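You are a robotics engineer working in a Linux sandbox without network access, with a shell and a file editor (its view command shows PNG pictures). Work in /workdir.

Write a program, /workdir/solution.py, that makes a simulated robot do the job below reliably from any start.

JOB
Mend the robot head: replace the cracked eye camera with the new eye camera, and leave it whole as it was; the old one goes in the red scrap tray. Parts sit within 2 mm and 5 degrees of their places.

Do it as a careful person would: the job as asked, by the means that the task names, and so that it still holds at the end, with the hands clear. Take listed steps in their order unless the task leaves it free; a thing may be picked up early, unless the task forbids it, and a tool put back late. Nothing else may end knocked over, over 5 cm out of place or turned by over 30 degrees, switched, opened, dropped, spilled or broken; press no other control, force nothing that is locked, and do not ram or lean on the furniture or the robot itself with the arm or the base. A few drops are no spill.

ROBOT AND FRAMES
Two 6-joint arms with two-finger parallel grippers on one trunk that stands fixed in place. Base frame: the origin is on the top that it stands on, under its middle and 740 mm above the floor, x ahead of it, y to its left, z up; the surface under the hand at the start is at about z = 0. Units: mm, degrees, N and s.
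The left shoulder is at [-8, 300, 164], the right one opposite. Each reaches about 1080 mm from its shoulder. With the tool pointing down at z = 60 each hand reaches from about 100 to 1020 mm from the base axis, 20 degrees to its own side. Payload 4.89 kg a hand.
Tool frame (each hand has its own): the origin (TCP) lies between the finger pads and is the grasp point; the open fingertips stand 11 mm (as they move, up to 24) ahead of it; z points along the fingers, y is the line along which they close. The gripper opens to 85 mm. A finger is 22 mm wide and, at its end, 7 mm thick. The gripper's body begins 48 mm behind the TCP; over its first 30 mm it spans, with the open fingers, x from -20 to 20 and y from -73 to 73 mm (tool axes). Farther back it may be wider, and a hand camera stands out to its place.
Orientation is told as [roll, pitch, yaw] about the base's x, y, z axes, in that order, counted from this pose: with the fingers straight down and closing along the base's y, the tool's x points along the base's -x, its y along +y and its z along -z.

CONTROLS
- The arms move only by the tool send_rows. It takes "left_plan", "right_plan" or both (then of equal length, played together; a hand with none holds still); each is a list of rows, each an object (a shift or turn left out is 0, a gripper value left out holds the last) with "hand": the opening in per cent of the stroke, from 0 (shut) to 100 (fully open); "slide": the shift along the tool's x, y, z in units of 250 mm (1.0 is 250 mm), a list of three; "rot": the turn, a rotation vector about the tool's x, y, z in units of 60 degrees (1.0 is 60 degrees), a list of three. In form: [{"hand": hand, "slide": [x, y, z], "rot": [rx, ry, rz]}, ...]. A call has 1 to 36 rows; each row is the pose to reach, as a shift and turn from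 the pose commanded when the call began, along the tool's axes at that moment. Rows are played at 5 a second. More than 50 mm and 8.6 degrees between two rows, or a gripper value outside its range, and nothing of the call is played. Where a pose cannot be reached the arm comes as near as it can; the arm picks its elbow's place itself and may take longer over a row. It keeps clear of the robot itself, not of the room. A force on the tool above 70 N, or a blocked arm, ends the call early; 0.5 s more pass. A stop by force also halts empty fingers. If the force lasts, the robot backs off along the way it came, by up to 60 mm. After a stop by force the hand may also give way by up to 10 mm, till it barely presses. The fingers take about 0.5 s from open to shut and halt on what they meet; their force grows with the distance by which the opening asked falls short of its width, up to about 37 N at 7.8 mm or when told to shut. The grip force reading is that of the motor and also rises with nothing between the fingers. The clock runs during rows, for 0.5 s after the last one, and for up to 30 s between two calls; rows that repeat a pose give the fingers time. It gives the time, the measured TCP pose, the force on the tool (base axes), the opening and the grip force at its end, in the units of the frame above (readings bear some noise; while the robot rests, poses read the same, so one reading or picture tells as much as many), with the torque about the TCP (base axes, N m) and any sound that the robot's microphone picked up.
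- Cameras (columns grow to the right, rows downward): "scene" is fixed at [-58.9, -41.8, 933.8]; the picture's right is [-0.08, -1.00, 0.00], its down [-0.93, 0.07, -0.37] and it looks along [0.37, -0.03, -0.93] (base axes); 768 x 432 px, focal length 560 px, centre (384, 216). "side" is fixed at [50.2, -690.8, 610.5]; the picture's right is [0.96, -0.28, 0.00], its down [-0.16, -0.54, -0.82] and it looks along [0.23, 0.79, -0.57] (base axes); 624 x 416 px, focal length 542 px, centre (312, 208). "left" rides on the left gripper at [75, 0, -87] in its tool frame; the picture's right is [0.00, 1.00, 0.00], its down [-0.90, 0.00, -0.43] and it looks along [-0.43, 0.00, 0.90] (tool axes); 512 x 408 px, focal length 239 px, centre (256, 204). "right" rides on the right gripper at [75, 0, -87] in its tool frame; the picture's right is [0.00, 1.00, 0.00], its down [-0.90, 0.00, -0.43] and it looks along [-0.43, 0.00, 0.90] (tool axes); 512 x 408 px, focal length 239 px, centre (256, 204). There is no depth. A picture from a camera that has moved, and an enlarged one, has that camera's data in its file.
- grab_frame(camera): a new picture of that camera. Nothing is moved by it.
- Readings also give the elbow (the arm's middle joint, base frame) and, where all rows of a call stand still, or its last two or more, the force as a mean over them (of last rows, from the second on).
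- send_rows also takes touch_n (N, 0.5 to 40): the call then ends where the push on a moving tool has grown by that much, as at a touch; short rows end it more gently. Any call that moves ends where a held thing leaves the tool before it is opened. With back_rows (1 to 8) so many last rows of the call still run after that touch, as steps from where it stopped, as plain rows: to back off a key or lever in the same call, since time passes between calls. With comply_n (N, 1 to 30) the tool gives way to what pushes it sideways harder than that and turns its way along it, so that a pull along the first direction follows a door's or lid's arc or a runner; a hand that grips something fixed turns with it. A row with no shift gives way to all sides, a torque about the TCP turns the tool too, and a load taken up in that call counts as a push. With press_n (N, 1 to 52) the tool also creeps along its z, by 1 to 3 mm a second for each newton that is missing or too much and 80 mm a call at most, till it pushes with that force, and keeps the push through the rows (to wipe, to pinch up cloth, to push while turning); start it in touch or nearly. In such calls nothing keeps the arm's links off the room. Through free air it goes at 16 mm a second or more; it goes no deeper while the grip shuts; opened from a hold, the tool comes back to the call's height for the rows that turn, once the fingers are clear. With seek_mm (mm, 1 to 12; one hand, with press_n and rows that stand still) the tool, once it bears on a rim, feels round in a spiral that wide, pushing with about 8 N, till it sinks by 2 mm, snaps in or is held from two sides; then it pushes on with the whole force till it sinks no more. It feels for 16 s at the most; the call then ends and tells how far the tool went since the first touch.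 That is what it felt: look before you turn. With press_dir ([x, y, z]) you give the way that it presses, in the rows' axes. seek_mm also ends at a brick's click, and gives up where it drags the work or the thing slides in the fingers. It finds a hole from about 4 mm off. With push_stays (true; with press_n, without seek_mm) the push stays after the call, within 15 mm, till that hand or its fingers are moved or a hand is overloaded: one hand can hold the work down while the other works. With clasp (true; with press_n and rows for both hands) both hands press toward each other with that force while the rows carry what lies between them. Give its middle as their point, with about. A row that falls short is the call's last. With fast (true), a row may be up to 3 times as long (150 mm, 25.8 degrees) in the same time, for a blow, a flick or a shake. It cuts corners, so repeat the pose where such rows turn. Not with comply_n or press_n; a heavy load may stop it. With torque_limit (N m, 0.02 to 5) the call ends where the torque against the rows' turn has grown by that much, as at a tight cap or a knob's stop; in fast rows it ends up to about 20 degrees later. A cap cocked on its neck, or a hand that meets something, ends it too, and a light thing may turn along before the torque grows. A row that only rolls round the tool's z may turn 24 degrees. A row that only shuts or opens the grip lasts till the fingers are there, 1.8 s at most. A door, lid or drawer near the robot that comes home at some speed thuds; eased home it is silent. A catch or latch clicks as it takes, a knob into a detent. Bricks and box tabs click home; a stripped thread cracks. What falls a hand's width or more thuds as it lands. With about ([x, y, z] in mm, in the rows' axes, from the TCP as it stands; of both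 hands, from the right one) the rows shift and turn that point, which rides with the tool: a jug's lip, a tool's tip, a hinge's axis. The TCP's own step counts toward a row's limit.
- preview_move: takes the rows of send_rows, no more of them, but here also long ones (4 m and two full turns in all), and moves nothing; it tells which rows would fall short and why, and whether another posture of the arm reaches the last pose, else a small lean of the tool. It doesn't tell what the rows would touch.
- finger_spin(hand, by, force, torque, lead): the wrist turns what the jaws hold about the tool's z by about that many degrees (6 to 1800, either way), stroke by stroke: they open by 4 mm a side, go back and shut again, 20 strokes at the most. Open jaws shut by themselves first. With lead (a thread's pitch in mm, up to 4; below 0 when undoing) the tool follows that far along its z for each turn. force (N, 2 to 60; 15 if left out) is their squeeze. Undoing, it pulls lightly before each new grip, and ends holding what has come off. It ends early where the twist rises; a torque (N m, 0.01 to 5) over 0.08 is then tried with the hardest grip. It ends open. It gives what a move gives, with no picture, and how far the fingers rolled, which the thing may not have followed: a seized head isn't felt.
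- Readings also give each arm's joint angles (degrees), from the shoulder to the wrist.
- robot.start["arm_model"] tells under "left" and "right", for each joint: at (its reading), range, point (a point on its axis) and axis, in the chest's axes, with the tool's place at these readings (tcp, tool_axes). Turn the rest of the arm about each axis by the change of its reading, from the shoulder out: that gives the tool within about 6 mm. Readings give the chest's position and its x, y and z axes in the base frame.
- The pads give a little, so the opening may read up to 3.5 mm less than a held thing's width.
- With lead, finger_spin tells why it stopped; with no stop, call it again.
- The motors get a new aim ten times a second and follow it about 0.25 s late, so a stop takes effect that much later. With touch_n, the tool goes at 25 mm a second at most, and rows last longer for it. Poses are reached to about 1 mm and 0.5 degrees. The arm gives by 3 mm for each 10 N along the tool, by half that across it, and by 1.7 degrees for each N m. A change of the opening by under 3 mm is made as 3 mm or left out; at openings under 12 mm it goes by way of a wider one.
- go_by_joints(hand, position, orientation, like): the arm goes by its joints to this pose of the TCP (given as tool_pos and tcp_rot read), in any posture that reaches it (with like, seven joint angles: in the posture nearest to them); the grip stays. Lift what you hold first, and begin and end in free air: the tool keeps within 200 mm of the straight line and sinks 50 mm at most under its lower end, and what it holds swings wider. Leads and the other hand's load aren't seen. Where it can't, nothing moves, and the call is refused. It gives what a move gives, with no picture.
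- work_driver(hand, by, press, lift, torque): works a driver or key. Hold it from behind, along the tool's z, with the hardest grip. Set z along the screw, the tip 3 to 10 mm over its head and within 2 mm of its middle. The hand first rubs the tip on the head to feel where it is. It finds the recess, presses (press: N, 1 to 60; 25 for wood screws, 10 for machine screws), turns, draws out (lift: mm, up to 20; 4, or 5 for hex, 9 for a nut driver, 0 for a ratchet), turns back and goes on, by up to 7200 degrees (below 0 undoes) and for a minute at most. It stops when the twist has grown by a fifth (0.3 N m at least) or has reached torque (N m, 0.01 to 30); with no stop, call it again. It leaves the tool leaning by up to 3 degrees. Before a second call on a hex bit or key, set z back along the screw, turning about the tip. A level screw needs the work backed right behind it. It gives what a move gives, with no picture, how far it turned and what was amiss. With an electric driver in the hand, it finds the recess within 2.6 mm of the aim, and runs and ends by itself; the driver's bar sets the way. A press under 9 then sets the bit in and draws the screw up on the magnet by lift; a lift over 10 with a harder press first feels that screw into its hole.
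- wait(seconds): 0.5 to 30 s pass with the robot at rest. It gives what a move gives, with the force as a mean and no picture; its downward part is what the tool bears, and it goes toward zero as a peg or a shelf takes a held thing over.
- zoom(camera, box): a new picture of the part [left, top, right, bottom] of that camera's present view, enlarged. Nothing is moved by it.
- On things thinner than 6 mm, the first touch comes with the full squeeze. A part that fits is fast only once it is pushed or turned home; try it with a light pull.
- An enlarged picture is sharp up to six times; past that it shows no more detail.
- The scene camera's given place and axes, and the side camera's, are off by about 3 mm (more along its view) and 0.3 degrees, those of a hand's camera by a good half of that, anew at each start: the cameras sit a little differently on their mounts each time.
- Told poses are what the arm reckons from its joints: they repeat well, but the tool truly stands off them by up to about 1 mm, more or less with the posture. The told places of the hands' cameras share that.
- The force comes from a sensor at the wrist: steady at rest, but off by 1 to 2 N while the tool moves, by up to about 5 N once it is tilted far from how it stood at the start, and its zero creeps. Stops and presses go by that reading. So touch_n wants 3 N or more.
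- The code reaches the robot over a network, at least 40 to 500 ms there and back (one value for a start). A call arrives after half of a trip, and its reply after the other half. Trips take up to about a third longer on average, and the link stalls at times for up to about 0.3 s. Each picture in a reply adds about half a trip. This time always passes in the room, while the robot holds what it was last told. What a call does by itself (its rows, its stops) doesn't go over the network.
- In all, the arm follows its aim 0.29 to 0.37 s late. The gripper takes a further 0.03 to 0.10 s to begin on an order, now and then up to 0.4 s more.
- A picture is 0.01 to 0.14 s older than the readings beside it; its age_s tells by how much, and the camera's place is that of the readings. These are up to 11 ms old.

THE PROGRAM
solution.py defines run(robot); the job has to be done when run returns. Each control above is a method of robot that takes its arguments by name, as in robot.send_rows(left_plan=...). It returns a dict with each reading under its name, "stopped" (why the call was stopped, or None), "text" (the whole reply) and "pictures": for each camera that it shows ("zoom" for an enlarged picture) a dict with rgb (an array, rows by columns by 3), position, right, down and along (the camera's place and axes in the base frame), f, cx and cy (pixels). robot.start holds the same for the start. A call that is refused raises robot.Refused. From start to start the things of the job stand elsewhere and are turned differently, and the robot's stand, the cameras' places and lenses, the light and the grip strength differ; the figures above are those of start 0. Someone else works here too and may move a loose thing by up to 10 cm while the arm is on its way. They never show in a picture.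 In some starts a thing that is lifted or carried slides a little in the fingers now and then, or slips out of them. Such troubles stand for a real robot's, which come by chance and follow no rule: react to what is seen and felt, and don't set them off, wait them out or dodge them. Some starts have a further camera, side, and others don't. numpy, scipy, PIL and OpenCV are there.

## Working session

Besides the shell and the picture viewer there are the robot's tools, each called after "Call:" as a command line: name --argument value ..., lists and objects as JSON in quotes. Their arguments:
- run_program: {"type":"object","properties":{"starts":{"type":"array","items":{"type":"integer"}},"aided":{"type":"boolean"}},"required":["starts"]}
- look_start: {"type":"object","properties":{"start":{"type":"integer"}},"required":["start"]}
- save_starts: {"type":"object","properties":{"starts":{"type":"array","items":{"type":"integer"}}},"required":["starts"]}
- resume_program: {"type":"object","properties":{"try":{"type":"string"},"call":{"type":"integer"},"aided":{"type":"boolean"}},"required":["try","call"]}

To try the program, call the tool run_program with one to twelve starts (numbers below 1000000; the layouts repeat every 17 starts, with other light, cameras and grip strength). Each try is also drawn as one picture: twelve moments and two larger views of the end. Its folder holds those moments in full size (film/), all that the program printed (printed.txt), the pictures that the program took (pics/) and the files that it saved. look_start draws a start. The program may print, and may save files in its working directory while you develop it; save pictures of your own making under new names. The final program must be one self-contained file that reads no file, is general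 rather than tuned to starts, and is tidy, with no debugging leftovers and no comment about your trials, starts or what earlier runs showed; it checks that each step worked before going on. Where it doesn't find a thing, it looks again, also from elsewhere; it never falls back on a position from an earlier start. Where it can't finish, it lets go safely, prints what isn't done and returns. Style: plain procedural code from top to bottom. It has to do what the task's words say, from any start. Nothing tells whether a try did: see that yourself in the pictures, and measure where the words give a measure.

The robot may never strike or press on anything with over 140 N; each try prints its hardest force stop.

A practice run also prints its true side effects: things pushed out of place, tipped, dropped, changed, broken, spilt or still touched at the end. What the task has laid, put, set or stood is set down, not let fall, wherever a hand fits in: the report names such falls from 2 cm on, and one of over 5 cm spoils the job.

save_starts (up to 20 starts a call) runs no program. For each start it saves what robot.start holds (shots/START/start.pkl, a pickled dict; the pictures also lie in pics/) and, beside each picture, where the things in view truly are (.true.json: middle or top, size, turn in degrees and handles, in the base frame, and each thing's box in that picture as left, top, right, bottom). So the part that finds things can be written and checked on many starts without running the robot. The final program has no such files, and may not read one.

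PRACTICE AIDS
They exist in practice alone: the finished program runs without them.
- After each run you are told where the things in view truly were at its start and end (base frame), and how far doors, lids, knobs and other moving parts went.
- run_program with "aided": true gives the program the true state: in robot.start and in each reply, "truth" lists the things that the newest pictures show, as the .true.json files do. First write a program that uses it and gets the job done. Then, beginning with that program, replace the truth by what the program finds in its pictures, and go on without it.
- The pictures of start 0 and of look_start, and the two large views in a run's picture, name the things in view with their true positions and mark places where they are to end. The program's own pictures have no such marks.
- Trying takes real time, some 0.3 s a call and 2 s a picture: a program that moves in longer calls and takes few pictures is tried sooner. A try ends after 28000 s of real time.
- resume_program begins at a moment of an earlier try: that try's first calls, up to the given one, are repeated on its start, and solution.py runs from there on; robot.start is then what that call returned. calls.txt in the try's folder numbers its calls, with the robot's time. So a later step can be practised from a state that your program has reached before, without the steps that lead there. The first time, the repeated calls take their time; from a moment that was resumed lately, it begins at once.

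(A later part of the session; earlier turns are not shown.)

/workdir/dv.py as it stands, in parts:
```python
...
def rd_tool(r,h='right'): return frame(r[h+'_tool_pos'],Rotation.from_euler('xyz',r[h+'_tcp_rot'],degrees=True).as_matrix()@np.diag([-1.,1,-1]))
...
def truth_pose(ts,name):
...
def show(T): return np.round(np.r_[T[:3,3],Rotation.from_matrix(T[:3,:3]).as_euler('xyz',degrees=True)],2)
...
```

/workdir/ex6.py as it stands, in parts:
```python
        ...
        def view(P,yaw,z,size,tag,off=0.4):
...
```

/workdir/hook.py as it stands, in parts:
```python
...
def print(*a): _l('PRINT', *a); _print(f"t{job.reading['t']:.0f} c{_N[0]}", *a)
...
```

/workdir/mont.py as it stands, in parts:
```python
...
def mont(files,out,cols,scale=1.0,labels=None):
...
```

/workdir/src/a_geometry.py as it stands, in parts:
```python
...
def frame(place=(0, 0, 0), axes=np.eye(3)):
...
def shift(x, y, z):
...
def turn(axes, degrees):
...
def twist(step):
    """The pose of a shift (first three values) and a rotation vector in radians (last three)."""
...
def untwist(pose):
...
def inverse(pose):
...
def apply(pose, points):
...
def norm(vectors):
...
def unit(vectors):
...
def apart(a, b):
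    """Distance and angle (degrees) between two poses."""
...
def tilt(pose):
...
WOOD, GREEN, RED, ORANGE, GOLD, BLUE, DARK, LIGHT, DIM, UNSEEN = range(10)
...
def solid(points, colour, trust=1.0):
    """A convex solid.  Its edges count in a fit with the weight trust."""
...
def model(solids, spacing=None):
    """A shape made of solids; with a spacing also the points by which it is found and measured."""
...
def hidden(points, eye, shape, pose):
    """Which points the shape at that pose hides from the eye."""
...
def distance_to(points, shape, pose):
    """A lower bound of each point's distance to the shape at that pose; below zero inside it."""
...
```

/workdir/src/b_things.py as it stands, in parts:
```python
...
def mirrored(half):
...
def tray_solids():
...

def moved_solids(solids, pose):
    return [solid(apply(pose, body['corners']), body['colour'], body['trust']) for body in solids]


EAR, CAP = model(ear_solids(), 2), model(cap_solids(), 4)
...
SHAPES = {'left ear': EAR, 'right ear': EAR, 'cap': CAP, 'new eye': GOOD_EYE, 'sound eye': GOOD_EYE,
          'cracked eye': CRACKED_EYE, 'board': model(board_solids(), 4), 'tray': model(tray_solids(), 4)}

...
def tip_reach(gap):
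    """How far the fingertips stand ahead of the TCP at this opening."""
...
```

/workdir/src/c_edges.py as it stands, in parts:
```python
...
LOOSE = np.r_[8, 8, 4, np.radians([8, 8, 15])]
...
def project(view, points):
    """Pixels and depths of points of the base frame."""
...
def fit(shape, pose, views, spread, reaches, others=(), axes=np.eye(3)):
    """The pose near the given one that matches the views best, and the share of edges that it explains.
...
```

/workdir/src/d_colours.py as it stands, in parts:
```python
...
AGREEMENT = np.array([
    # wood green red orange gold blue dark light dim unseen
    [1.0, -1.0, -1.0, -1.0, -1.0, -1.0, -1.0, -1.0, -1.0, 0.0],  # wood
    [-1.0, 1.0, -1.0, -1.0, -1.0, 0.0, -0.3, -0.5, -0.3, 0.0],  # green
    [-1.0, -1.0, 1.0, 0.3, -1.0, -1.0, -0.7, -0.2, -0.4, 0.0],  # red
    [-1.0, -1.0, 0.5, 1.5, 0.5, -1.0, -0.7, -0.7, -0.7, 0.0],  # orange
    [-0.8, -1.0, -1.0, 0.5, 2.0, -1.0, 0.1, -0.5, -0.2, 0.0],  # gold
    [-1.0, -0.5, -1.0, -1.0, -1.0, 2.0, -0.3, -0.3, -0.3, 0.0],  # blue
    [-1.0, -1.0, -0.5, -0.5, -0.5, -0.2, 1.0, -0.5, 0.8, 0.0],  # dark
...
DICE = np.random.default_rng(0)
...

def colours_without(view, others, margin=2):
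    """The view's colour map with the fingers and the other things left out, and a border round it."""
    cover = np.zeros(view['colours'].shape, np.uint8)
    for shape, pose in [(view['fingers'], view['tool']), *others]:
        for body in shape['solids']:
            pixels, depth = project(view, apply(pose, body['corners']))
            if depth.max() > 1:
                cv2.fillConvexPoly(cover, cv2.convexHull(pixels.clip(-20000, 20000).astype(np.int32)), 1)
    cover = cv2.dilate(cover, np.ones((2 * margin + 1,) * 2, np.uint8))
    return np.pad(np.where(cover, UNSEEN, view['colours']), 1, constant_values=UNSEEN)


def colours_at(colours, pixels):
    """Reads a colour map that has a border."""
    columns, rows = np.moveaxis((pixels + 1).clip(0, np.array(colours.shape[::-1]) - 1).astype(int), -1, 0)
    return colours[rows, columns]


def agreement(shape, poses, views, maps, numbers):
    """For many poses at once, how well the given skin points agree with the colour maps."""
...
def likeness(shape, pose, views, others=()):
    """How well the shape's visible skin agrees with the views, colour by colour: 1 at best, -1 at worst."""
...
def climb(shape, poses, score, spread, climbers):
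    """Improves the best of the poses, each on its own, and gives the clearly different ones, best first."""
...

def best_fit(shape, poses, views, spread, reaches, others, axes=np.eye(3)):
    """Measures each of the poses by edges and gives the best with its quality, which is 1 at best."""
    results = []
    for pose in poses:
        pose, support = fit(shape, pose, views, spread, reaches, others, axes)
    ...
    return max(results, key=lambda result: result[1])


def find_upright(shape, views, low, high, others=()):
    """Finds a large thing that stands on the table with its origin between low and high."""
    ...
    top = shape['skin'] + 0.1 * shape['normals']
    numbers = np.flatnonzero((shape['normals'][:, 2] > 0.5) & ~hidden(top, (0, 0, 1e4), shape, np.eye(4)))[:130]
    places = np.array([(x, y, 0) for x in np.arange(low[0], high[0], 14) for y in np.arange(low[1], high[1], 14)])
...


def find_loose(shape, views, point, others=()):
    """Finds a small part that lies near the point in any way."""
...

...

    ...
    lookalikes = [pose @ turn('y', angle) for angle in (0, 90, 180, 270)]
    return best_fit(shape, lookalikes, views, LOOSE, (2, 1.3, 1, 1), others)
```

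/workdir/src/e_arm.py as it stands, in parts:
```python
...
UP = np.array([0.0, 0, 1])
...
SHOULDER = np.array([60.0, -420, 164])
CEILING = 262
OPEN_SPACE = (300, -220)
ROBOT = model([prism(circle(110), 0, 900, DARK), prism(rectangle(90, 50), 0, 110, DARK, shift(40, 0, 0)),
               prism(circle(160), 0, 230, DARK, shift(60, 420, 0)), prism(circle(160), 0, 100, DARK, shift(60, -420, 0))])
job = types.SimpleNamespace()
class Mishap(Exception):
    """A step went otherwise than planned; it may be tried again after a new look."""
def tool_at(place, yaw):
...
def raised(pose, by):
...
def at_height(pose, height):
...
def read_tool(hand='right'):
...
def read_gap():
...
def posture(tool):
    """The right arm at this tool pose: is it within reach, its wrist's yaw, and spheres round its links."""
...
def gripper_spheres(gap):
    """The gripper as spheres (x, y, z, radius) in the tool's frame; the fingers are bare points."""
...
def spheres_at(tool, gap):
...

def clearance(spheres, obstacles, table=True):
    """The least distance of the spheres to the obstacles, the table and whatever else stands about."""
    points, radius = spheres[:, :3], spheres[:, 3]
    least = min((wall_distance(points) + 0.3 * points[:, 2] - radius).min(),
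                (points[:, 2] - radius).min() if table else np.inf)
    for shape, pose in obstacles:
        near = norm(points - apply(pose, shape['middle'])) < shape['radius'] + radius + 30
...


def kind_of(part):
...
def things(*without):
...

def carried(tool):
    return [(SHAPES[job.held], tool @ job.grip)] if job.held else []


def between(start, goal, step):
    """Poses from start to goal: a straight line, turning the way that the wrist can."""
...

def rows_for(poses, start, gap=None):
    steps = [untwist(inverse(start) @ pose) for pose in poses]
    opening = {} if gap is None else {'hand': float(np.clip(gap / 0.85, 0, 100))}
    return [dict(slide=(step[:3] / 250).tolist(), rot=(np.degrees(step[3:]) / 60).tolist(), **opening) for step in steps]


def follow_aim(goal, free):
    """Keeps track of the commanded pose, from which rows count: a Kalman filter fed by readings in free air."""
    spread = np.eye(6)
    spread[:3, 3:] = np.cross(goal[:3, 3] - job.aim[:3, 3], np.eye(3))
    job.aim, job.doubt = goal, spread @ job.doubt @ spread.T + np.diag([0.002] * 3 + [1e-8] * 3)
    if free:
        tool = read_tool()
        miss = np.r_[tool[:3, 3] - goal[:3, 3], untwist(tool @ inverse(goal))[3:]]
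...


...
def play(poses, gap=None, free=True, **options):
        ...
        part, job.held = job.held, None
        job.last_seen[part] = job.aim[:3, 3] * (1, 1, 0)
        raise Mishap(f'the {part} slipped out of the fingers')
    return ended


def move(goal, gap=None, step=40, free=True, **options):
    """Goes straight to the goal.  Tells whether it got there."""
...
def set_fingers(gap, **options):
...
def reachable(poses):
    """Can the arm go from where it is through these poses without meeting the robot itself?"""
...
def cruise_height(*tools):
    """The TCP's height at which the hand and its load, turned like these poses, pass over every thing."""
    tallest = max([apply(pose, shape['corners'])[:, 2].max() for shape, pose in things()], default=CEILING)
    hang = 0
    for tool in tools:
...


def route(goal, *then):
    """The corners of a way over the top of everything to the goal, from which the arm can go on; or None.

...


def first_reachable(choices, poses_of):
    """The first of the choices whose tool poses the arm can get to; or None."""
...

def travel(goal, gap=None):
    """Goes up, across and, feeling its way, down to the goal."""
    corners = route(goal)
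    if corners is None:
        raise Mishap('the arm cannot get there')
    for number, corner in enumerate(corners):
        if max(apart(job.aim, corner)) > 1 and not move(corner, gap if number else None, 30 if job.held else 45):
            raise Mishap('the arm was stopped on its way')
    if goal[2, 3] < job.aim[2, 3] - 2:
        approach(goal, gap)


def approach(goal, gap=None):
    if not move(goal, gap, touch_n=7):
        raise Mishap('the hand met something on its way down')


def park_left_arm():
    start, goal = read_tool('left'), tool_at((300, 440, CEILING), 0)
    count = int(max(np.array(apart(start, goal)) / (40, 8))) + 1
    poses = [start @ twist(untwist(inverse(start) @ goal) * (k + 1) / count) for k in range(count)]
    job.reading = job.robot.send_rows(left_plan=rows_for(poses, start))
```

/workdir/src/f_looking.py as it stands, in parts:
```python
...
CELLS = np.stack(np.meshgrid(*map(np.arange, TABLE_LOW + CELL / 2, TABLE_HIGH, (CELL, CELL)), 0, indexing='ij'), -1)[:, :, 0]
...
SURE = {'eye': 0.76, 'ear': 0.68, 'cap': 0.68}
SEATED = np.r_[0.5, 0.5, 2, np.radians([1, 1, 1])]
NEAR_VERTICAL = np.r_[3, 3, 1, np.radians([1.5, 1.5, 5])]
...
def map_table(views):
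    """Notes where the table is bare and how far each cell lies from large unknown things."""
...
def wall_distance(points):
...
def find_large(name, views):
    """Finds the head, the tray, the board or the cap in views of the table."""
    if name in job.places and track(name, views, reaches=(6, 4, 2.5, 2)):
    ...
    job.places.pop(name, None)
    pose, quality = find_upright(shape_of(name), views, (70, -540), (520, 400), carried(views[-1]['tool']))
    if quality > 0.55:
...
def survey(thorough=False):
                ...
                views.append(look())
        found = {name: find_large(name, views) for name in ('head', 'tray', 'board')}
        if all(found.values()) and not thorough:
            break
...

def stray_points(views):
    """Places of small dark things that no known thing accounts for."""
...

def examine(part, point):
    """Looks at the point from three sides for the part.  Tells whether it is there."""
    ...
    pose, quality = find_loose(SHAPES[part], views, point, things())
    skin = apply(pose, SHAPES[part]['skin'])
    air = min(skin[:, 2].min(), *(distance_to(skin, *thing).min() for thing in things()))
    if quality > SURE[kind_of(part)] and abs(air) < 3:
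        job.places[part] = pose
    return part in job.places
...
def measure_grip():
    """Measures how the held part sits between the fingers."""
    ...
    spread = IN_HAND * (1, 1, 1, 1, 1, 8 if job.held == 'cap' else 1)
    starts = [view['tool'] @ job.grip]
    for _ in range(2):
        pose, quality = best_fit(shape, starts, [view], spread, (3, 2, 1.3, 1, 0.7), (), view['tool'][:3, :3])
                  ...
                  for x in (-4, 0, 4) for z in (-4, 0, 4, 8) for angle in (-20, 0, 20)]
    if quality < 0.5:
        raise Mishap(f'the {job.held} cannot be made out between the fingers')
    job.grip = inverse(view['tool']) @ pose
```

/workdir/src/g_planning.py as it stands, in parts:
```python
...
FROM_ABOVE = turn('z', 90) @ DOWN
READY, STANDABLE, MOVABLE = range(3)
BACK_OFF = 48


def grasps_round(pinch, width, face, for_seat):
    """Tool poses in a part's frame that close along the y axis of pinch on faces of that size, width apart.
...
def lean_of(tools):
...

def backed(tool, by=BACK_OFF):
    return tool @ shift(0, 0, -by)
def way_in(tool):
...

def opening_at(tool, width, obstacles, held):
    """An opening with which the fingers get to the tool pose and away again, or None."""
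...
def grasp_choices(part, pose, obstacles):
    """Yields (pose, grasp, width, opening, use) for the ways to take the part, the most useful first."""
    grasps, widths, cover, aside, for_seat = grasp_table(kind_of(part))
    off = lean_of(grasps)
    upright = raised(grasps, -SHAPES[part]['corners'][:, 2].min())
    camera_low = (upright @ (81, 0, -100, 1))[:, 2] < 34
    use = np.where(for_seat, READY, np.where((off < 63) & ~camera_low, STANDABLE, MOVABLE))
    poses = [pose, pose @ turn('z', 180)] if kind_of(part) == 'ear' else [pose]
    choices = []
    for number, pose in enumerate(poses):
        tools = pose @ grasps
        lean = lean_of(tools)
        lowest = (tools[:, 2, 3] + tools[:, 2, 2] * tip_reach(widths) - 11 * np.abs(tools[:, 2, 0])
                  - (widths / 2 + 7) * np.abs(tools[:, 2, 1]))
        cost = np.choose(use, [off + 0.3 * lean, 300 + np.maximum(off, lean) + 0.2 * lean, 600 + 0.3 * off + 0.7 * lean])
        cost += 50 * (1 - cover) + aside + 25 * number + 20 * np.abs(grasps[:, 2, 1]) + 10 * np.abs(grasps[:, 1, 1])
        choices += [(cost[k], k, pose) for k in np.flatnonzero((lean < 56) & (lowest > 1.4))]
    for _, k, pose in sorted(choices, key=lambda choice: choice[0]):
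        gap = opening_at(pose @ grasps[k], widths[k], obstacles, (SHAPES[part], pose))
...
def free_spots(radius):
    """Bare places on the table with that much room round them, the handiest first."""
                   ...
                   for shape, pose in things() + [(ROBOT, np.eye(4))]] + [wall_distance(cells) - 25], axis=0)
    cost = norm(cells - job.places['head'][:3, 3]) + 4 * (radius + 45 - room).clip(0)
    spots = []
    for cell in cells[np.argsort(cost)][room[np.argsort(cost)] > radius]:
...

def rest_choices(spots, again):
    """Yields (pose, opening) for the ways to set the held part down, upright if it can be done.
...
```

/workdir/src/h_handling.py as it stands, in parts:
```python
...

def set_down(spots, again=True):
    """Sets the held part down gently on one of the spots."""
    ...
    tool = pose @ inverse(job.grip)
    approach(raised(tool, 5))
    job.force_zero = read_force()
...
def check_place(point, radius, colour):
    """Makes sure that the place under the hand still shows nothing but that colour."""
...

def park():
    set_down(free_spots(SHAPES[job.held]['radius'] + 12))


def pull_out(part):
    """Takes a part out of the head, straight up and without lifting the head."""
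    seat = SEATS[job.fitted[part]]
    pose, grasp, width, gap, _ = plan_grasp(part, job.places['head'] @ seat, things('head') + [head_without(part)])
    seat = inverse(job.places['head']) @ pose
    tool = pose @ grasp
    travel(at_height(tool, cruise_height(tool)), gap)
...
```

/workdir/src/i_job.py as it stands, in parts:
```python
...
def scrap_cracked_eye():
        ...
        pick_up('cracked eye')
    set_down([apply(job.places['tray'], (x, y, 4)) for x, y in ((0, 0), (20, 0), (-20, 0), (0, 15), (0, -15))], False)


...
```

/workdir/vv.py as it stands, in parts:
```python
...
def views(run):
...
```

View /workdir/m1.png

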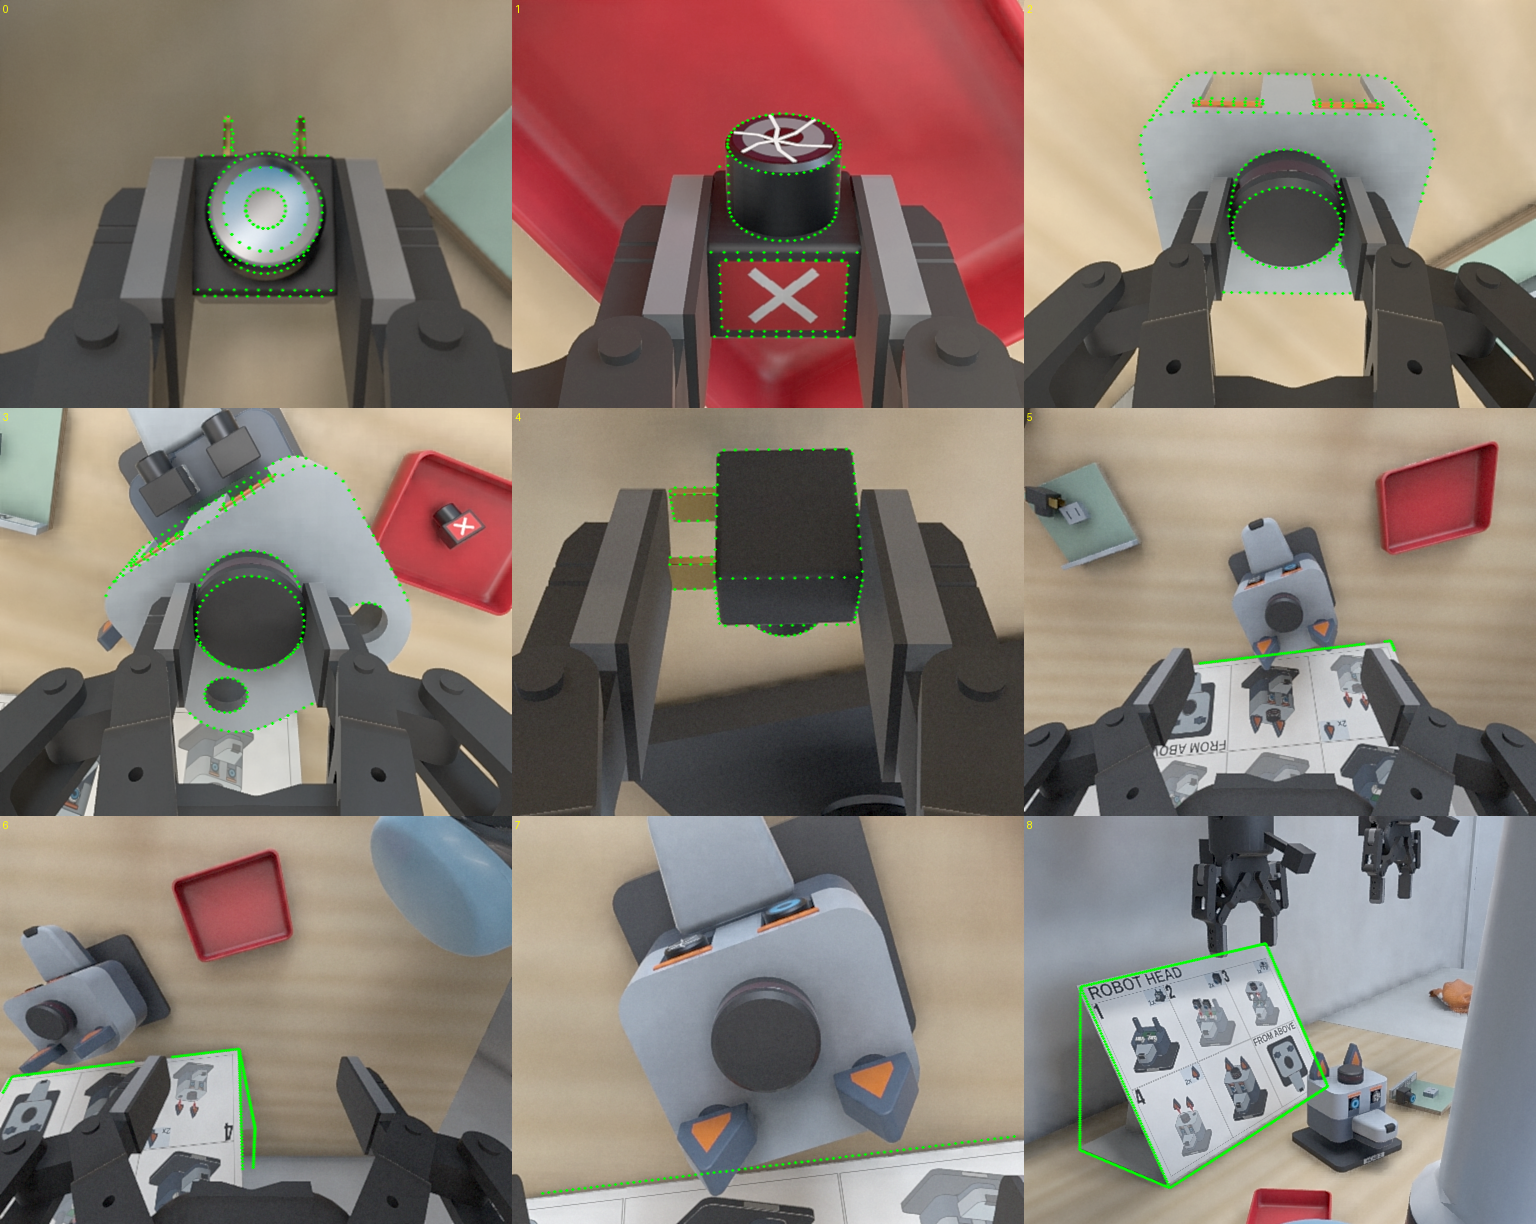

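```bash
cd /workdir && cat > ed.py <<'EOF'
def sub(f, a, b):
    f='/workdir/src/'+f if '/' not in f and not f.startswith('hook') else f
    s=open(f).read(); assert s.count(a)>=1, (f,a); open(f,'w').write(s.replace(a,b,1))
def span(f,a,b,new):
    f='/workdir/src/'+f if '/' not in f and not f.startswith('hook') else f
    s=open(f).read(); i=s.index(a); j=s.index(b,i+1) if b else len(s); open(f,'w').write(s[:i]+new+s[j:])
EOF
python3 - <<'EOF'
from ed import *
# things
sub('b_things.py','def moved_solids(','''def leaflet_solids():
    sheet = mirrored([(210, y + back, z) for y, z in ((-96.5, 0), (46, 265)) for back in (0, 3)])
    return [solid(sheet, LIGHT), solid(mirrored([(200, -90, 0), (200, 0, 170), (200, 96.5, 0)]), LIGHT, 0)]


def moved_solids(''')
sub('b_things.py',"""'tray': model(tray_solids(), 4)}""","""'tray': model(tray_solids(), 4),
          'leaflet': model(leaflet_solids(), 6)}""")
# colours
sub('d_colours.py',"[-1.0, -0.5, -1.0, -1.0, -1.0, 2.0, -0.3, -0.3, -0.3, 0.0],  # blue","[-0.7, -0.5, -1.0, -1.0, -1.0, 2.0, -0.3, 0.3, 0.0, 0.0],  # blue")
sub('d_colours.py',"(shape['normals'][:, 2] > 0.5)","(shape['normals'][:, 2] > 0.4)")
span('d_colours.py','def best_fit(','def find_upright(','''def best_fit(shape, poses, views, spread, reaches, others, axes=np.eye(3), resting=False):
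    """Measures each of the poses by edges and gives the best with its quality, which is 1 at best.

    A resting thing neither hovers nor reaches into the table or the others.
    """
    results = []
    for pose in poses:
        pose, support = fit(shape, pose, views, spread, reaches, others, axes)
        quality = (support + likeness(shape, pose, views, others)) / 2
        if resting:
            skin = apply(pose, np.vstack([shape['skin'], shape['corners']]))
            air = min(skin[:, 2].min(), *(distance_to(skin, *other).min() for other in others))
            quality -= 0.04 * np.clip(abs(air) - 2, 0, 10)
        results.append((pose, quality))
    return max(results, key=lambda result: result[1])


''')
sub('d_colours.py',"return best_fit(shape, lookalikes, views, LOOSE, (2, 1.3, 1, 1), others)","return best_fit(shape, lookalikes, views, LOOSE, (2, 1.3, 1, 1), others, resting=True)")
# arm
span('e_arm.py','def rows_for(','def follow_aim(','''def rows_for(poses, start, gap=None):
    rows, last = [], np.zeros(3)
    for pose in poses:
        step = untwist(inverse(start) @ pose)
        last = min((step[3:] + rounds * 2 * np.pi * unit(step[3:]) for rounds in (0, -1, 1)),
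                   key=lambda rotation: norm(rotation - last))
        rows.append(dict(slide=(step[:3] / 250).tolist(), rot=(np.degrees(last) / 60).tolist()))
        if gap is not None:
            rows[-1]['hand'] = float(np.clip(gap / 0.85, 0, 100))
    return rows


''')
sub('e_arm.py',"""        job.last_seen[part] = job.aim[:3, 3] * (1, 1, 0)
""","""        job.last_seen[part] = job.aim[:3, 3]
        set_fingers(job.width + 6)
""")
sub('e_arm.py',"""    tallest = max([apply(pose, shape['corners'])[:, 2].max() for shape, pose in things()], default=CEILING)
""","""    tallest = max([apply(pose, shape['corners'])[:, 2].max() for shape, pose in things('leaflet')], default=CEILING)
""")
span('e_arm.py','def route(','def first_reachable(','''def way_is_clear(corners, obstacles, margin):
    """Do the hand and its load keep that far from the obstacles between these corners?"""
    for a, b in zip(corners, corners[1:]):
        for tool in between(a, b, 20):
            load = [np.c_[apply(pose, shape['skin'][::5]), 0 * shape['colours'][::5]] for shape, pose in carried(tool)]
            if clearance(np.vstack([spheres_at(tool, read_gap()), *load]), obstacles) < margin:
                return False
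    return True


def ways_to(goal):
    """Yields the corners of ways to the place over the goal: a load goes low if it can, else over every thing.

    Near the robot's own body or the leaflet the hand may have to go out to the middle of the table to turn.
    """
    height = max(cruise_height(job.aim, goal), min(goal[2, 3], job.aim[2, 3]))
    for low in np.arange(max(goal[2, 3], job.aim[2, 3]), height - 25, 25) if job.held else ():
        corners = [at_height(job.aim, low), at_height(goal, low)]
        if way_is_clear(corners, things(), 10):
            yield corners
            break
    last, middle = at_height(goal, height), (*OPEN_SPACE, height)
    leaflet = [(SHAPES['leaflet'], job.places['leaflet'])] if 'leaflet' in job.places else []
    for first in at_height(job.aim, height), at_height(job.aim @ shift(0, 0, -35), height):
        for detour in [], [frame(middle, first[:3, :3]), frame(middle, last[:3, :3])], [tool_at(middle, 20)]:
            if way_is_clear([first, *detour, last], leaflet, 0):
                yield [first, *detour, last]
        if first[2, 2] < -0.98 or job.aim[2, 3] > height - 10:
            break


def route(goal, *then):
    """The corners of a way to the place over the goal, from which the arm can go on to these poses; or None."""
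    return next((corners for corners in ways_to(goal) if reachable([*corners, goal, *then])), None)


''')
span('e_arm.py','def travel(','def approach(','''def travel(goal, gap=None):
    """Goes up, across and down to the goal; wherever it is below the tallest thing it feels its way."""
    corners = route(goal)
    if corners is None:
        raise Mishap('the arm cannot get there')
    feeling = {'touch_n': 10} if corners[-1][2, 3] < cruise_height(job.aim, goal) - 20 else {}
    for number, corner in enumerate(corners):
        if max(apart(job.aim, corner)) > 1:
            if not move(corner, gap if number else None, 30 if job.held else 45, **feeling):
                raise Mishap('the arm was stopped on its way')
    if goal[2, 3] < job.aim[2, 3] - 2:
        approach(goal, gap)


''')
span('e_arm.py','def park_left_arm(',None,'''def park_left_arm():
    """Holds the left arm out ahead, where neither its hand nor its shoulder is in the way of the right."""
    start, goal = read_tool('left'), tool_at((440, 300, CEILING), -90)
    count = int(max(np.array(apart(start, goal)) / (40, 8))) + 1
    poses = [start @ twist(untwist(inverse(start) @ goal) * (k + 1) / count) for k in range(count)]
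    job.reading = job.robot.send_rows(left_plan=rows_for(poses, start, 15))


''')
# looking
sub('f_looking.py','''    """Finds the head, the tray, the board or the cap in views of the table."""''','''    """Finds a large thing that stands upright in views of the table."""''')
sub('f_looking.py',"""(70, -540), (520, 400), carried(views[-1]['tool']))""","""(70, -540), (640, 400), carried(views[-1]['tool']))""")
sub('f_looking.py',"""for name in ('head', 'tray', 'board')}
        if all(found.values()) and not thorough:""","""for name in ('head', 'tray', 'board', 'leaflet')}
        if found['head'] and found['tray'] and not thorough:""")
span('f_looking.py','def stray_points(','def examine(','''def dark_patches(view, colours):
    """Yields the place on the table and the area of each small dark patch of the colour map."""
    patches, count = ndimage.label(ndimage.binary_opening(np.isin(colours, PART_COLOURS), np.ones((3, 3))))
    for patch in range(1, count + 1):
        rows, columns = np.nonzero(patches[1:-1, 1:-1] == patch)
        ray = view['camera'][:3, :3] @ np.r_[((columns.mean(), rows.mean()) - view['centre']) / view['f'], 1]
        depth = (15 - view['camera'][2, 3]) / min(ray[2], -0.1)
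        area = len(rows) * (depth / view['f']) ** 2
        if 120 < area < 4000:
            yield view['camera'][:3, 3] + depth * ray, area


def stray_points(views):
    """Places of small dark things that no known thing accounts for and no view speaks against."""
    cover = things('tray', 'board') + [(ROBOT, np.eye(4))]
    cover += [(model(SHAPES['board']['solids'][1:]), job.places['board'])] if 'board' in job.places else []
    maps = [colours_without(view, cover + carried(view['tool']), 1) for view in views]
    patches = [patch for view, colours in zip(views, maps) for patch in dark_patches(view, colours)]
    points, near = [], np.array(list(itertools.product((-9, 0, 9), repeat=3)))
    for place, _ in patches:
        places, areas = zip(*[patch for patch in patches if norm(patch[0] - place) < 25])
        point = np.average(places, 0, areas)
        seen = [colours_at(colours, project(view, point + near)[0]) for view, colours in zip(views, maps)]
        if (np.isin(seen, (*PART_COLOURS, UNSEEN)).any(1).all() and wall_distance(point[None])[0] > 0
                and all(norm(point - other) > 20 for other in points)):
            points.append(point)
    return points


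''')
sub('f_looking.py',"SEATED =","PART_COLOURS = DARK, DIM, ORANGE, GOLD, BLUE\nSEATED =")
sub('f_looking.py','''    skin = apply(pose, SHAPES[part]['skin'])
    air = min(skin[:, 2].min(), *(distance_to(skin, *thing).min() for thing in things()))
    if quality > SURE[kind_of(part)] and abs(air) < 3:
''','''    if quality > SURE[kind_of(part)]:
''')
span('f_looking.py',"    starts = [view['tool'] @ job.grip]\n","    if quality < 0.5:","""    tool = view['tool']

    def fitted(starts):
        return best_fit(shape, starts, [view], spread, (3, 2, 1.3, 1, 0.7), (), tool[:3, :3])

    pose, quality = fitted([tool @ job.grip])
    if quality < 0.8:
        slid, better = fitted([tool @ shift(x, 0, 18 + z) @ turn('y', angle) @ shift(0, 0, -18) @ job.grip
                               for x in (-4, 0, 4) for z in (-4, 0, 4, 8) for angle in (-20, 0, 20)])
        if better > quality + 0.08:
            pose, quality = slid, better
""")
sub('f_looking.py',"job.grip = inverse(view['tool']) @ pose","job.grip = inverse(tool) @ pose")
# planning
sub('g_planning.py','BACK_OFF = 48\n','''BACK_OFF = 48
ATTITUDES = {'eye': [turn(*tip) for tip in (('x', 0), ('x', -90), ('y', 90), ('y', -90), ('x', 90), ('x', 180))],
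             'ear': [turn('x', angle) for angle in (0, -90, 90)], 'cap': [turn('x', 0)]}
''')
sub('g_planning.py','def backed(','''def clear_of_table(tools, widths):
    """Which of these tool poses keep the fingers and the camera off the table."""
    lowest = (tools[:, 2, 3] + tools[:, 2, 2] * tip_reach(widths) - 11 * np.abs(tools[:, 2, 0])
              - (widths / 2 + 7) * np.abs(tools[:, 2, 1]))
    return (lowest > 1.4) & ((tools @ (81, 0, -100, 1))[:, 2] > 34) & (lean_of(tools) < 62)


def resting(shape, attitude):
    """The pose of the shape on the table, turned like the attitude, with its middle over the origin."""
    return shift(*-apply(attitude, shape['middle'])[:2], -apply(attitude, shape['corners'])[:, 2].min()) @ attitude


def backed(''')
span('g_planning.py',"    off = lean_of(grasps)\n","    for _, k, pose in sorted(","""    off = lean_of(grasps)
    rests = [clear_of_table(resting(SHAPES[part], attitude) @ grasps, widths) for attitude in ATTITUDES[kind_of(part)]]
    use = np.where(for_seat, READY, np.where(rests[0], STANDABLE, MOVABLE))
    poses = [pose, pose @ turn('z', 180)] if kind_of(part) == 'ear' else [pose]
    choices = []
    for number, pose in enumerate(poses):
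        tools = pose @ grasps
        lean = lean_of(tools)
        cost = np.choose(use, [off + 0.3 * lean, 300 + np.maximum(off, lean) + 0.2 * lean, 600 + 0.3 * off + 0.7 * lean])
        cost += 50 * (1 - cover) + aside + 25 * number + 20 * np.abs(grasps[:, 2, 1]) + 10 * np.abs(grasps[:, 1, 1])
        choices += [(cost[k], k, pose) for k in np.flatnonzero(clear_of_table(tools, widths) & np.any(rests, axis=0))]
""")
sub('g_planning.py',"""    cost = norm(cells - job.places['head'][:3, 3]) + 4 * (radius + 45 - room).clip(0)
""","""    cost = norm(cells - job.aim[:3, 3]) + 0.7 * norm(cells - job.places['head'][:3, 3]) + 6 * (radius + 45 - room).clip(0)
""")
span('g_planning.py','def rest_choices(',None,'''def rest_choices(spots, attitudes):
    """Yields (pose, opening) for the ways to set the held part down on the spots, with little turning first."""
    shape, now = SHAPES[job.held], posture(job.aim)[1]
    for attitude, spot in itertools.product(attitudes, spots):
        poses = [shift(*spot) @ turn('z', yaw) @ resting(shape, attitude) for yaw in range(0, 360, 20)]
        for pose in sorted(poses, key=lambda pose: abs(posture(pose @ inverse(job.grip))[1] - now)):
            gap = opening_at(pose @ inverse(job.grip), job.width, things(), (shape, pose))
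            if gap:
                yield pose, gap


def handy(part, pose):
    """Could the part be taken from this pose by a grasp that gets the job on?"""
    if tilt(pose) < 5:
        tools = [pose @ shift(0, 0, 30) @ FROM_ABOVE @ turn('z', spare) for spare in (-25, 25)]
        return all(posture(tool)[0] and clearance(spheres_at(tool, 45), things() + [(ROBOT, np.eye(4))]) > 4
                   for tool in tools) and reachable([tool_at((*OPEN_SPACE, 200), 20), tools[0]])
    choice = next(grasp_choices(part, pose, things()), None)
    return (choice is not None and choice[4] < MOVABLE
            and reachable([tool_at((*OPEN_SPACE, 200), 20), *way_in(choice[0] @ choice[1])]))


def plan_rest(*wishes):
    """The first of the choices for setting the held part down that the arm can reach."""
    for choices in wishes:
        choice = first_reachable(choices, lambda choice: way_down(choice[0] @ inverse(job.grip)))
        if choice:
            return choice
    raise Mishap(f'there is no place to set the {job.held} down')


''')
sub('g_planning.py','def opening_at(','''def way_down(tool):
    return [raised(tool, 35), tool, backed(tool)]


def opening_at(''')
span('h_handling.py','def set_down(','    approach(raised(tool, 5))','''def set_down(pose, gap, ground):
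    """Sets the held part down gently in that pose, where the ground has that colour."""
    part = job.held
    travel(raised(pose @ inverse(job.grip), 35))
    check_place(apply(pose, SHAPES[part]['middle']), SHAPES[part]['radius'], ground)
    measure_grip()
    tool = pose @ inverse(job.grip)
''')
span('h_handling.py','def park(','def pull_out(','''def park():
    """Sets the held part down on the bare table: upright if it can be done, and handy to take up again."""
    part, spots = job.held, free_spots(SHAPES[job.held]['radius'] + 12)
    attitudes = [attitude for attitude in ATTITUDES[kind_of(part)] if lean_of(attitude @ inverse(job.grip)) < 70]
    attitudes.sort(key=lambda attitude: lean_of(attitude @ inverse(job.grip)) * (tilt(attitude) > 0))
    good = (choice for choice in rest_choices(spots, attitudes) if handy(part, choice[0]))
    set_down(*plan_rest(good, rest_choices(spots, attitudes)), WOOD)


''')
sub('i_job.py',"""    set_down([apply(job.places['tray'], (x, y, 4)) for x, y in ((0, 0), (20, 0), (-20, 0), (0, 15), (0, -15))], False)
""","""    offsets = sorted(itertools.product((0, -25, 25), (0, -14, 14)), key=norm)
    spots = apply(job.places['tray'], np.c_[offsets, np.full(9, 4)])
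    attitudes = [attitude for attitude in ATTITUDES['eye'] if lean_of(attitude @ inverse(job.grip)) < 70]
    leaning = [attitudes[0] @ turn(*lean) for lean in (('x', 25), ('y', 25), ('y', -25), ('x', -25))]
    set_down(*plan_rest(*(rest_choices(spots, [attitude]) for attitude in attitudes + leaning)), RED)
""")
EOF
python3 - <<'EOF'
import sys; sys.path.insert(0,'/workdir')
from vv import *
for _f in sorted(glob.glob('/workdir/src/[e-i]_*.py')): exec(compile(open(_f).read(),_f,'exec'))
import json
for s in range(17):
    d=pickle.load(open(f'shots/{s}/start.pkl','rb')); L=None
    for f in glob.glob(f'shots/{s}/pics/*.true.json'):
        t=json.load(open(f)); t=t if isinstance(t,list) else t.get('things',t)
        if any('leaflet' in x['name'] for x in t): L=truth_pose(t,'head leaflet')
    out=[]
    for h,goal in (('left',tool_at((440,300,262),-90)),('right',None)):
        start=rd_tool(d,h); goal=tool_at((265,start[1,3],262),0) if goal is None else goal
        c=999
        for k in np.linspace(0,1,20):
            T=start@twist(untwist(inverse(start)@goal)*k); g=gripper_spheres(85 if k<.3 or h=='right' else 15)
            if L is not None: c=min(c,(distance_to(apply(T,g[:,:3]),SHAPES['leaflet'],L)-g[:,3]).min())
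        out+=[np.round(start[:3,3]),round(c)]
    print(s,*out)
for run in ('013_start14','013_start0','013_start9','013_start1','013_start7','013_start16','012_start3'):
    V=views(run)[:3]; t=time.time(); P,q=find_upright(SHAPES['leaflet'],V,(70,-540),(640,400))
    T=[truth_pose(v['truth'],'head leaflet') for v in V if any(t['name']=='head leaflet' for t in v['truth'])]
    print(run,show(P),round(q,2),show(T[0]) if T else None,round(time.time()-t,1))
EOF
```

```text
0 [379.  85. 398.] 106 [ 380. -285.  328.] 257
1 [341. 187. 343.] 93 [384. -56. 268.] 172
2 [356. 156. 291.] 73 [ 438. -183.  268.] 126
3 [372. 108. 372.] 133 [ 338. -192.  393.] 305
4 [526. 196. 268.] 112 [ 344. -181.  334.] 222
5 [389.  19. 268.] 78 [ 322. -217.  351.] 249
6 [308. 237. 352.] 123 [381. -74. 268.] 165
7 [426. 210. 268.] 73 [ 372. -110.  268.] 163
8 [368. 125. 307.] 151 [ 366. -128.  307.] 228
9 [358. 151. 268.] 134 [ 411. -236.  268.] 93
10 [387.  33. 268.] 130 [ 322. -217.  316.] 210
11 [378.  89. 338.] 119 [ 333. -202.  379.] 294
12 [417. 228. 269.] 35 [ 374. -105.  268.] 131
13 [458. 124. 269.] 57 [ 317. -225.  296.] 253
14 [643. 225. 268.] 22 [ 322. -217.  356.] 268
15 [387.  38. 268.] 60 [ 328. -343.  384.] 296
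16 [380.  76. 389.] 999 [ 377. -288.  347.] 999
013_start14 [536.34 -75.77   4.29  -0.66  -0.06 -82.1 ] 0.8 [537. -74.   0.   0.   0. -82.] 0.5
013_start0 [584.09 -35.97   0.32  -0.08  -0.76 -84.99] 0.68 [583. -33.   0.   0.   0. -82.] 0.4
013_start9 [ 501.08 -130.49    3.08   -0.61   -0.04  -95.2 ] 0.88 [ 500. -131.    0.    0.    0.  -95.] 0.5
013_start1 [544.57  63.4    5.25  -0.69   0.01 -86.48] 0.84 [545.  61.   0.   0.   0. -87.] 0.5
013_start7 [524.35  -1.99   3.5   -0.21   0.49 -86.88] 0.87 [523.  -4.   0.   0.   0. -87.] 0.5
013_start16 [595.43 -73.12   2.92  -0.45  -0.19 -90.92] 0.65 [604. -70.   0.   0.   0. -88.] 0.5
012_start3 [ 587.29 -118.93    4.08   -0.77    0.02  -78.4 ] 0.86 [ 587. -121.    0.    0.    0.  -78.] 0.5
```

```bash
cd /workdir && python3 - <<'EOF'
from ed import *
span('d_colours.py','def colours_without(','def colours_at(','''def painted(view, things, ground=WOOD):
    """The colour map that these things alone would give."""
    colours = np.full(view['colours'].shape, ground, np.uint8)
    bodies = [(apply(pose, body['corners']), body['colour']) for shape, pose in things for body in shape['solids']]
    for corners, colour in sorted(bodies, key=lambda body: body[0][:, 2].max()):
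        pixels, depth = project(view, corners)
        if depth.max() > 1:
            cv2.fillConvexPoly(colours, cv2.convexHull(pixels.clip(-20000, 20000).astype(np.int32)), colour)
    return colours


def grown(mask, margin):
    return cv2.dilate(mask.astype(np.uint8), np.ones((2 * margin + 1,) * 2, np.uint8)) > 0


def colours_without(view, others, margin=2):
    """The view's colour map with the fingers and the other things left out, and a border round it."""
    cover = grown(painted(view, [(view['fingers'], view['tool']), *others]) != WOOD, margin)
    return np.pad(np.where(cover, UNSEEN, view['colours']), 1, constant_values=UNSEEN)


''')
sub('d_colours.py',"def painted(view, things, ground=WOOD):","def painted(view, things):")
sub('d_colours.py',"shape, ground, np.uint8)","shape, WOOD, np.uint8)")
span('d_colours.py','def find_loose(',None,'''def find_loose(shape, views, point, others):
    """Finds a part that lies near the point in any way."""
    maps, size = [colours_without(view, ()) for view in views], shape['radius'] / 25
    for view, colours in zip(views, maps):
        colours[1:-1, 1:-1][(painted(view, others) == DARK) & np.isin(view['colours'], (DARK, DIM))] = UNSEEN

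    def score(poses):
        lowest = (poses[:, 2, :3] @ shape['corners'].T).min(1) + poses[:, 2, 3]
        return agreement(shape, poses, views, maps, np.arange(200)) + 0.01 * len(views) * (lowest + 1).clip(None, 0)

    poses = np.tile(np.eye(4), (9000, 1, 1))
    poses[:, :3, :3] = Rotation.random(len(poses), random_state=DICE).as_matrix()
    poses[:, :3, 3] = point + DICE.normal(size=(len(poses), 3)) * 5 * size - poses[:, :3, :3] @ shape['middle']
    poses = climb(shape, poses, score, np.r_[[3 * size] * 3, [0.2] * 3], 200)
    pose, _ = best_fit(shape, poses[:8], views, LOOSE, (4 * size, 3, 2, 1.3, 1), others)
    turns = [turn('z' if shape is CAP else 'y', angle) for angle in (0, 90, 180, 270)]
    return best_fit(shape, [pose @ other for other in turns], views, LOOSE, (2 * size, 1.3, 1, 1), others, resting=True)


''')
span('f_looking.py','def dark_patches(','def examine(','''def stray_map(shape, view):
    """For each pixel, how much there is round it of the shape's colours that no known thing accounts for."""
    scale = view['f'] / (view['camera'][2, 3] - 30)
    seen = colours_without(view, [(ROBOT, np.eye(4)), *carried(view['tool']), *only('leaflet')], 2)[1:-1, 1:-1]
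    expected, stray = painted(view, things()), np.zeros(seen.shape, np.float32)
    for colour in np.flatnonzero(AGREEMENT[np.unique(shape['colours'])].max(0) > 0.7):
        unexplained = (seen == colour) & ~grown(AGREEMENT[expected, colour] > 0.4, round(2.5 * scale))
        stray[unexplained] = 1 if colour in (DARK, DIM, LIGHT) else 3
    patches, _ = ndimage.label(stray)
    stray[np.bincount(patches.ravel())[patches] > 5 * (shape['radius'] * scale) ** 2] = 0
    stray = cv2.blur(stray, (round(shape['radius'] * scale),) * 2)
    return np.pad(np.where(seen == UNSEEN, np.nan, stray), 1, constant_values=np.nan)


def stray_points(shape, views):
    """Places on the table or on the known things where such a shape may lie, each with a score; the best first."""
    tops = [apply(pose, thing['skin'][thing['normals'][:, 2] > 0.7]) for thing, pose in things('leaflet')]
    points = np.vstack([CELLS[job.room > 0], *tops]) + 0.45 * shape['radius'] * UP
    points = points[np.min([distance_to(points, *thing) for thing in things()], axis=0) > 4]
    amounts = np.array([colours_at(stray_map(shape, view), project(view, points)[0]) for view in views])
    points, amounts = points[(amounts > 0.1).any(0)], amounts[:, (amounts > 0.1).any(0)]
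    for view, amount in zip(views, amounts):
        for thing in things():
            amount[hidden(points, view['camera'][:3, 3], *thing)] = np.nan
    scores = np.nansum(np.sqrt(amounts.clip(0, 1)) - 0.3, axis=0) / (np.isfinite(amounts).sum(0) + 0.5)
    best = []
    for number in np.argsort(-scores):
        if scores[number] > 0.08 and all(norm(points[number] - other) > 1.3 * shape['radius'] for other, _ in best):
            best.append((points[number], scores[number]))
    return best


''')
sub('f_looking.py',"PART_COLOURS = DARK, DIM, ORANGE, GOLD, BLUE\n","")
sub('e_arm.py','def carried(','''def only(name):
    return [(SHAPES[name], job.places[name])] if name in job.places else []


def carried(''')
sub('e_arm.py',"""    leaflet = [(SHAPES['leaflet'], job.places['leaflet'])] if 'leaflet' in job.places else []
""","")
sub('e_arm.py',"last], leaflet, 0)","last], only('leaflet'), 1)")
sub('e_arm.py',"""    least = min((wall_distance(points) + 0.3 * points[:, 2] - radius).min(),
                (points[:, 2] - radius).min() if table else np.inf)
""","""    free = [points[:, 2], BACK_WALL - points[:, 0], wall_distance(points) + 0.3 * points[:, 2]]
    least = (np.array(free) - radius).min()
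""")
sub('e_arm.py',"def clearance(spheres, obstacles, table=True):","def clearance(spheres, obstacles):")
sub('e_arm.py',"CEILING = 262\n","CEILING, BACK_WALL = 262, 612\n")
EOF
cat > t6.py <<'EOF'
import sys
from vv import *
for _f in sorted(glob.glob('/workdir/src/[e-i]_*.py')): exec(compile(open(_f).read(),_f,'exec'))
import vv
def setup(V,n):
    vars(job).clear(); vars(job).update(V[n]['job'])
if __name__=='__main__':
  ims=[]
  for run,ns,part,drop in (('013_start14',[26,27,28],'new eye',0),('013_start14',list(range(35,42)),'new eye',0),('013_start9',[26,27,28],'right ear',0),('012_start3',[50,51,52],'cap',0),('013_start0',[10,11,12],'new eye',0),
        ('013_start7',[3,4,5,6],'new eye',0),('013_start7',[3,4,5,6],'left ear',0),('013_start7',[3,4,5,6],'left ear','left ear'),('013_start7',[3,4,5,6],'cap','cap'),('013_start1',[34,35],'cracked eye','cracked eye'),('013_start1',[34,35],'new eye',0)):
    V=views(run); setup(V,ns[-1]+1); W=[V[n] for n in ns]
    if ns[0]==3:
        for v in W: v['camera']=v['camera']@job.camera_offset
    job.places.pop(part,None)
    if drop: job.fitted.pop(drop)
    P,q=find_upright(SHAPES['leaflet'],V[:3],(70,-540),(640,400)); job.places['leaflet']=P
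    job.bare[:]=False; job.wall[:]=False; map_table(V[:3])
    t=time.time(); pts=stray_points(SHAPES[part],W)
    print(run,part,drop,[(np.round(p).tolist(),round(float(s),2)) for p,s in pts[:5]],round(time.time()-t,1))
    m=np.nan_to_num(stray_map(SHAPES[part],W[1]))[1:-1,1:-1]; im=W[1]['rgb'].copy(); im[...,1]=np.clip(im[...,1]+m*400,0,255); ims.append(cv2.resize(im,None,fx=.75,fy=.75))
  mont(ims,'m1.png',4)
EOF
python3 t6.py
```

```text
013_start14 new eye 0 [([318.0, -22.0, 163.0], 0.18), ([333.0, -15.0, 122.0], 0.15), ([359.0, -70.0, 122.0], 0.14), ([485.0, 135.0, 11.0], 0.13), ([224.0, -95.0, 81.0], 0.12)] 0.1
013_start14 new eye 0 [([55.0, -45.0, 11.0], 0.43), ([333.0, -15.0, 122.0], 0.21), ([75.0, -105.0, 11.0], 0.16), ([224.0, -95.0, 81.0], 0.14)] 0.1
013_start9 right ear 0 [([235.0, 85.0, 12.0], 0.47), ([625.0, 85.0, 12.0], 0.33), ([625.0, 125.0, 12.0], 0.27), ([625.0, 325.0, 12.0], 0.27), ([625.0, 285.0, 12.0], 0.25)] 0.1
012_start3 cap 0 [([255.0, -505.0, 31.0], 0.47), ([155.0, 305.0, 31.0], 0.38), ([355.0, -595.0, 31.0], 0.31), ([235.0, -595.0, 31.0], 0.31), ([225.0, 375.0, 31.0], 0.3)] 0.1
013_start0 new eye 0 [([225.0, -235.0, 11.0], 0.51), ([218.0, -41.0, 22.0], 0.15), ([189.0, -16.0, 80.0], 0.13)] 0.1
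013_start7 new eye 0 [([135.0, 15.0, 11.0], 0.12), ([167.0, -5.0, 81.0], 0.1)] 0.1
013_start7 left ear 0 [([156.0, 108.0, 17.0], 0.25), ([215.0, 115.0, 12.0], 0.22), ([295.0, -38.0, 124.0], 0.21), ([135.0, 15.0, 12.0], 0.1)] 0.1
013_start7 left ear left ear [([280.0, -41.0, 124.0], 0.38), ([156.0, 108.0, 17.0], 0.25), ([215.0, 115.0, 12.0], 0.22), ([274.0, 33.0, 124.0], 0.16), ([135.0, 15.0, 12.0], 0.1)] 0.1
013_start7 cap cap [([247.0, -40.0, 103.0], 0.37), ([215.0, 65.0, 31.0], 0.28), ([185.0, -65.0, 31.0], 0.22), ([313.0, 6.0, 43.0], 0.19), ([295.0, 125.0, 31.0], 0.1)] 0.1
013_start1 cracked eye cracked eye [] 0.0
013_start1 new eye 0 [] 0.0
```

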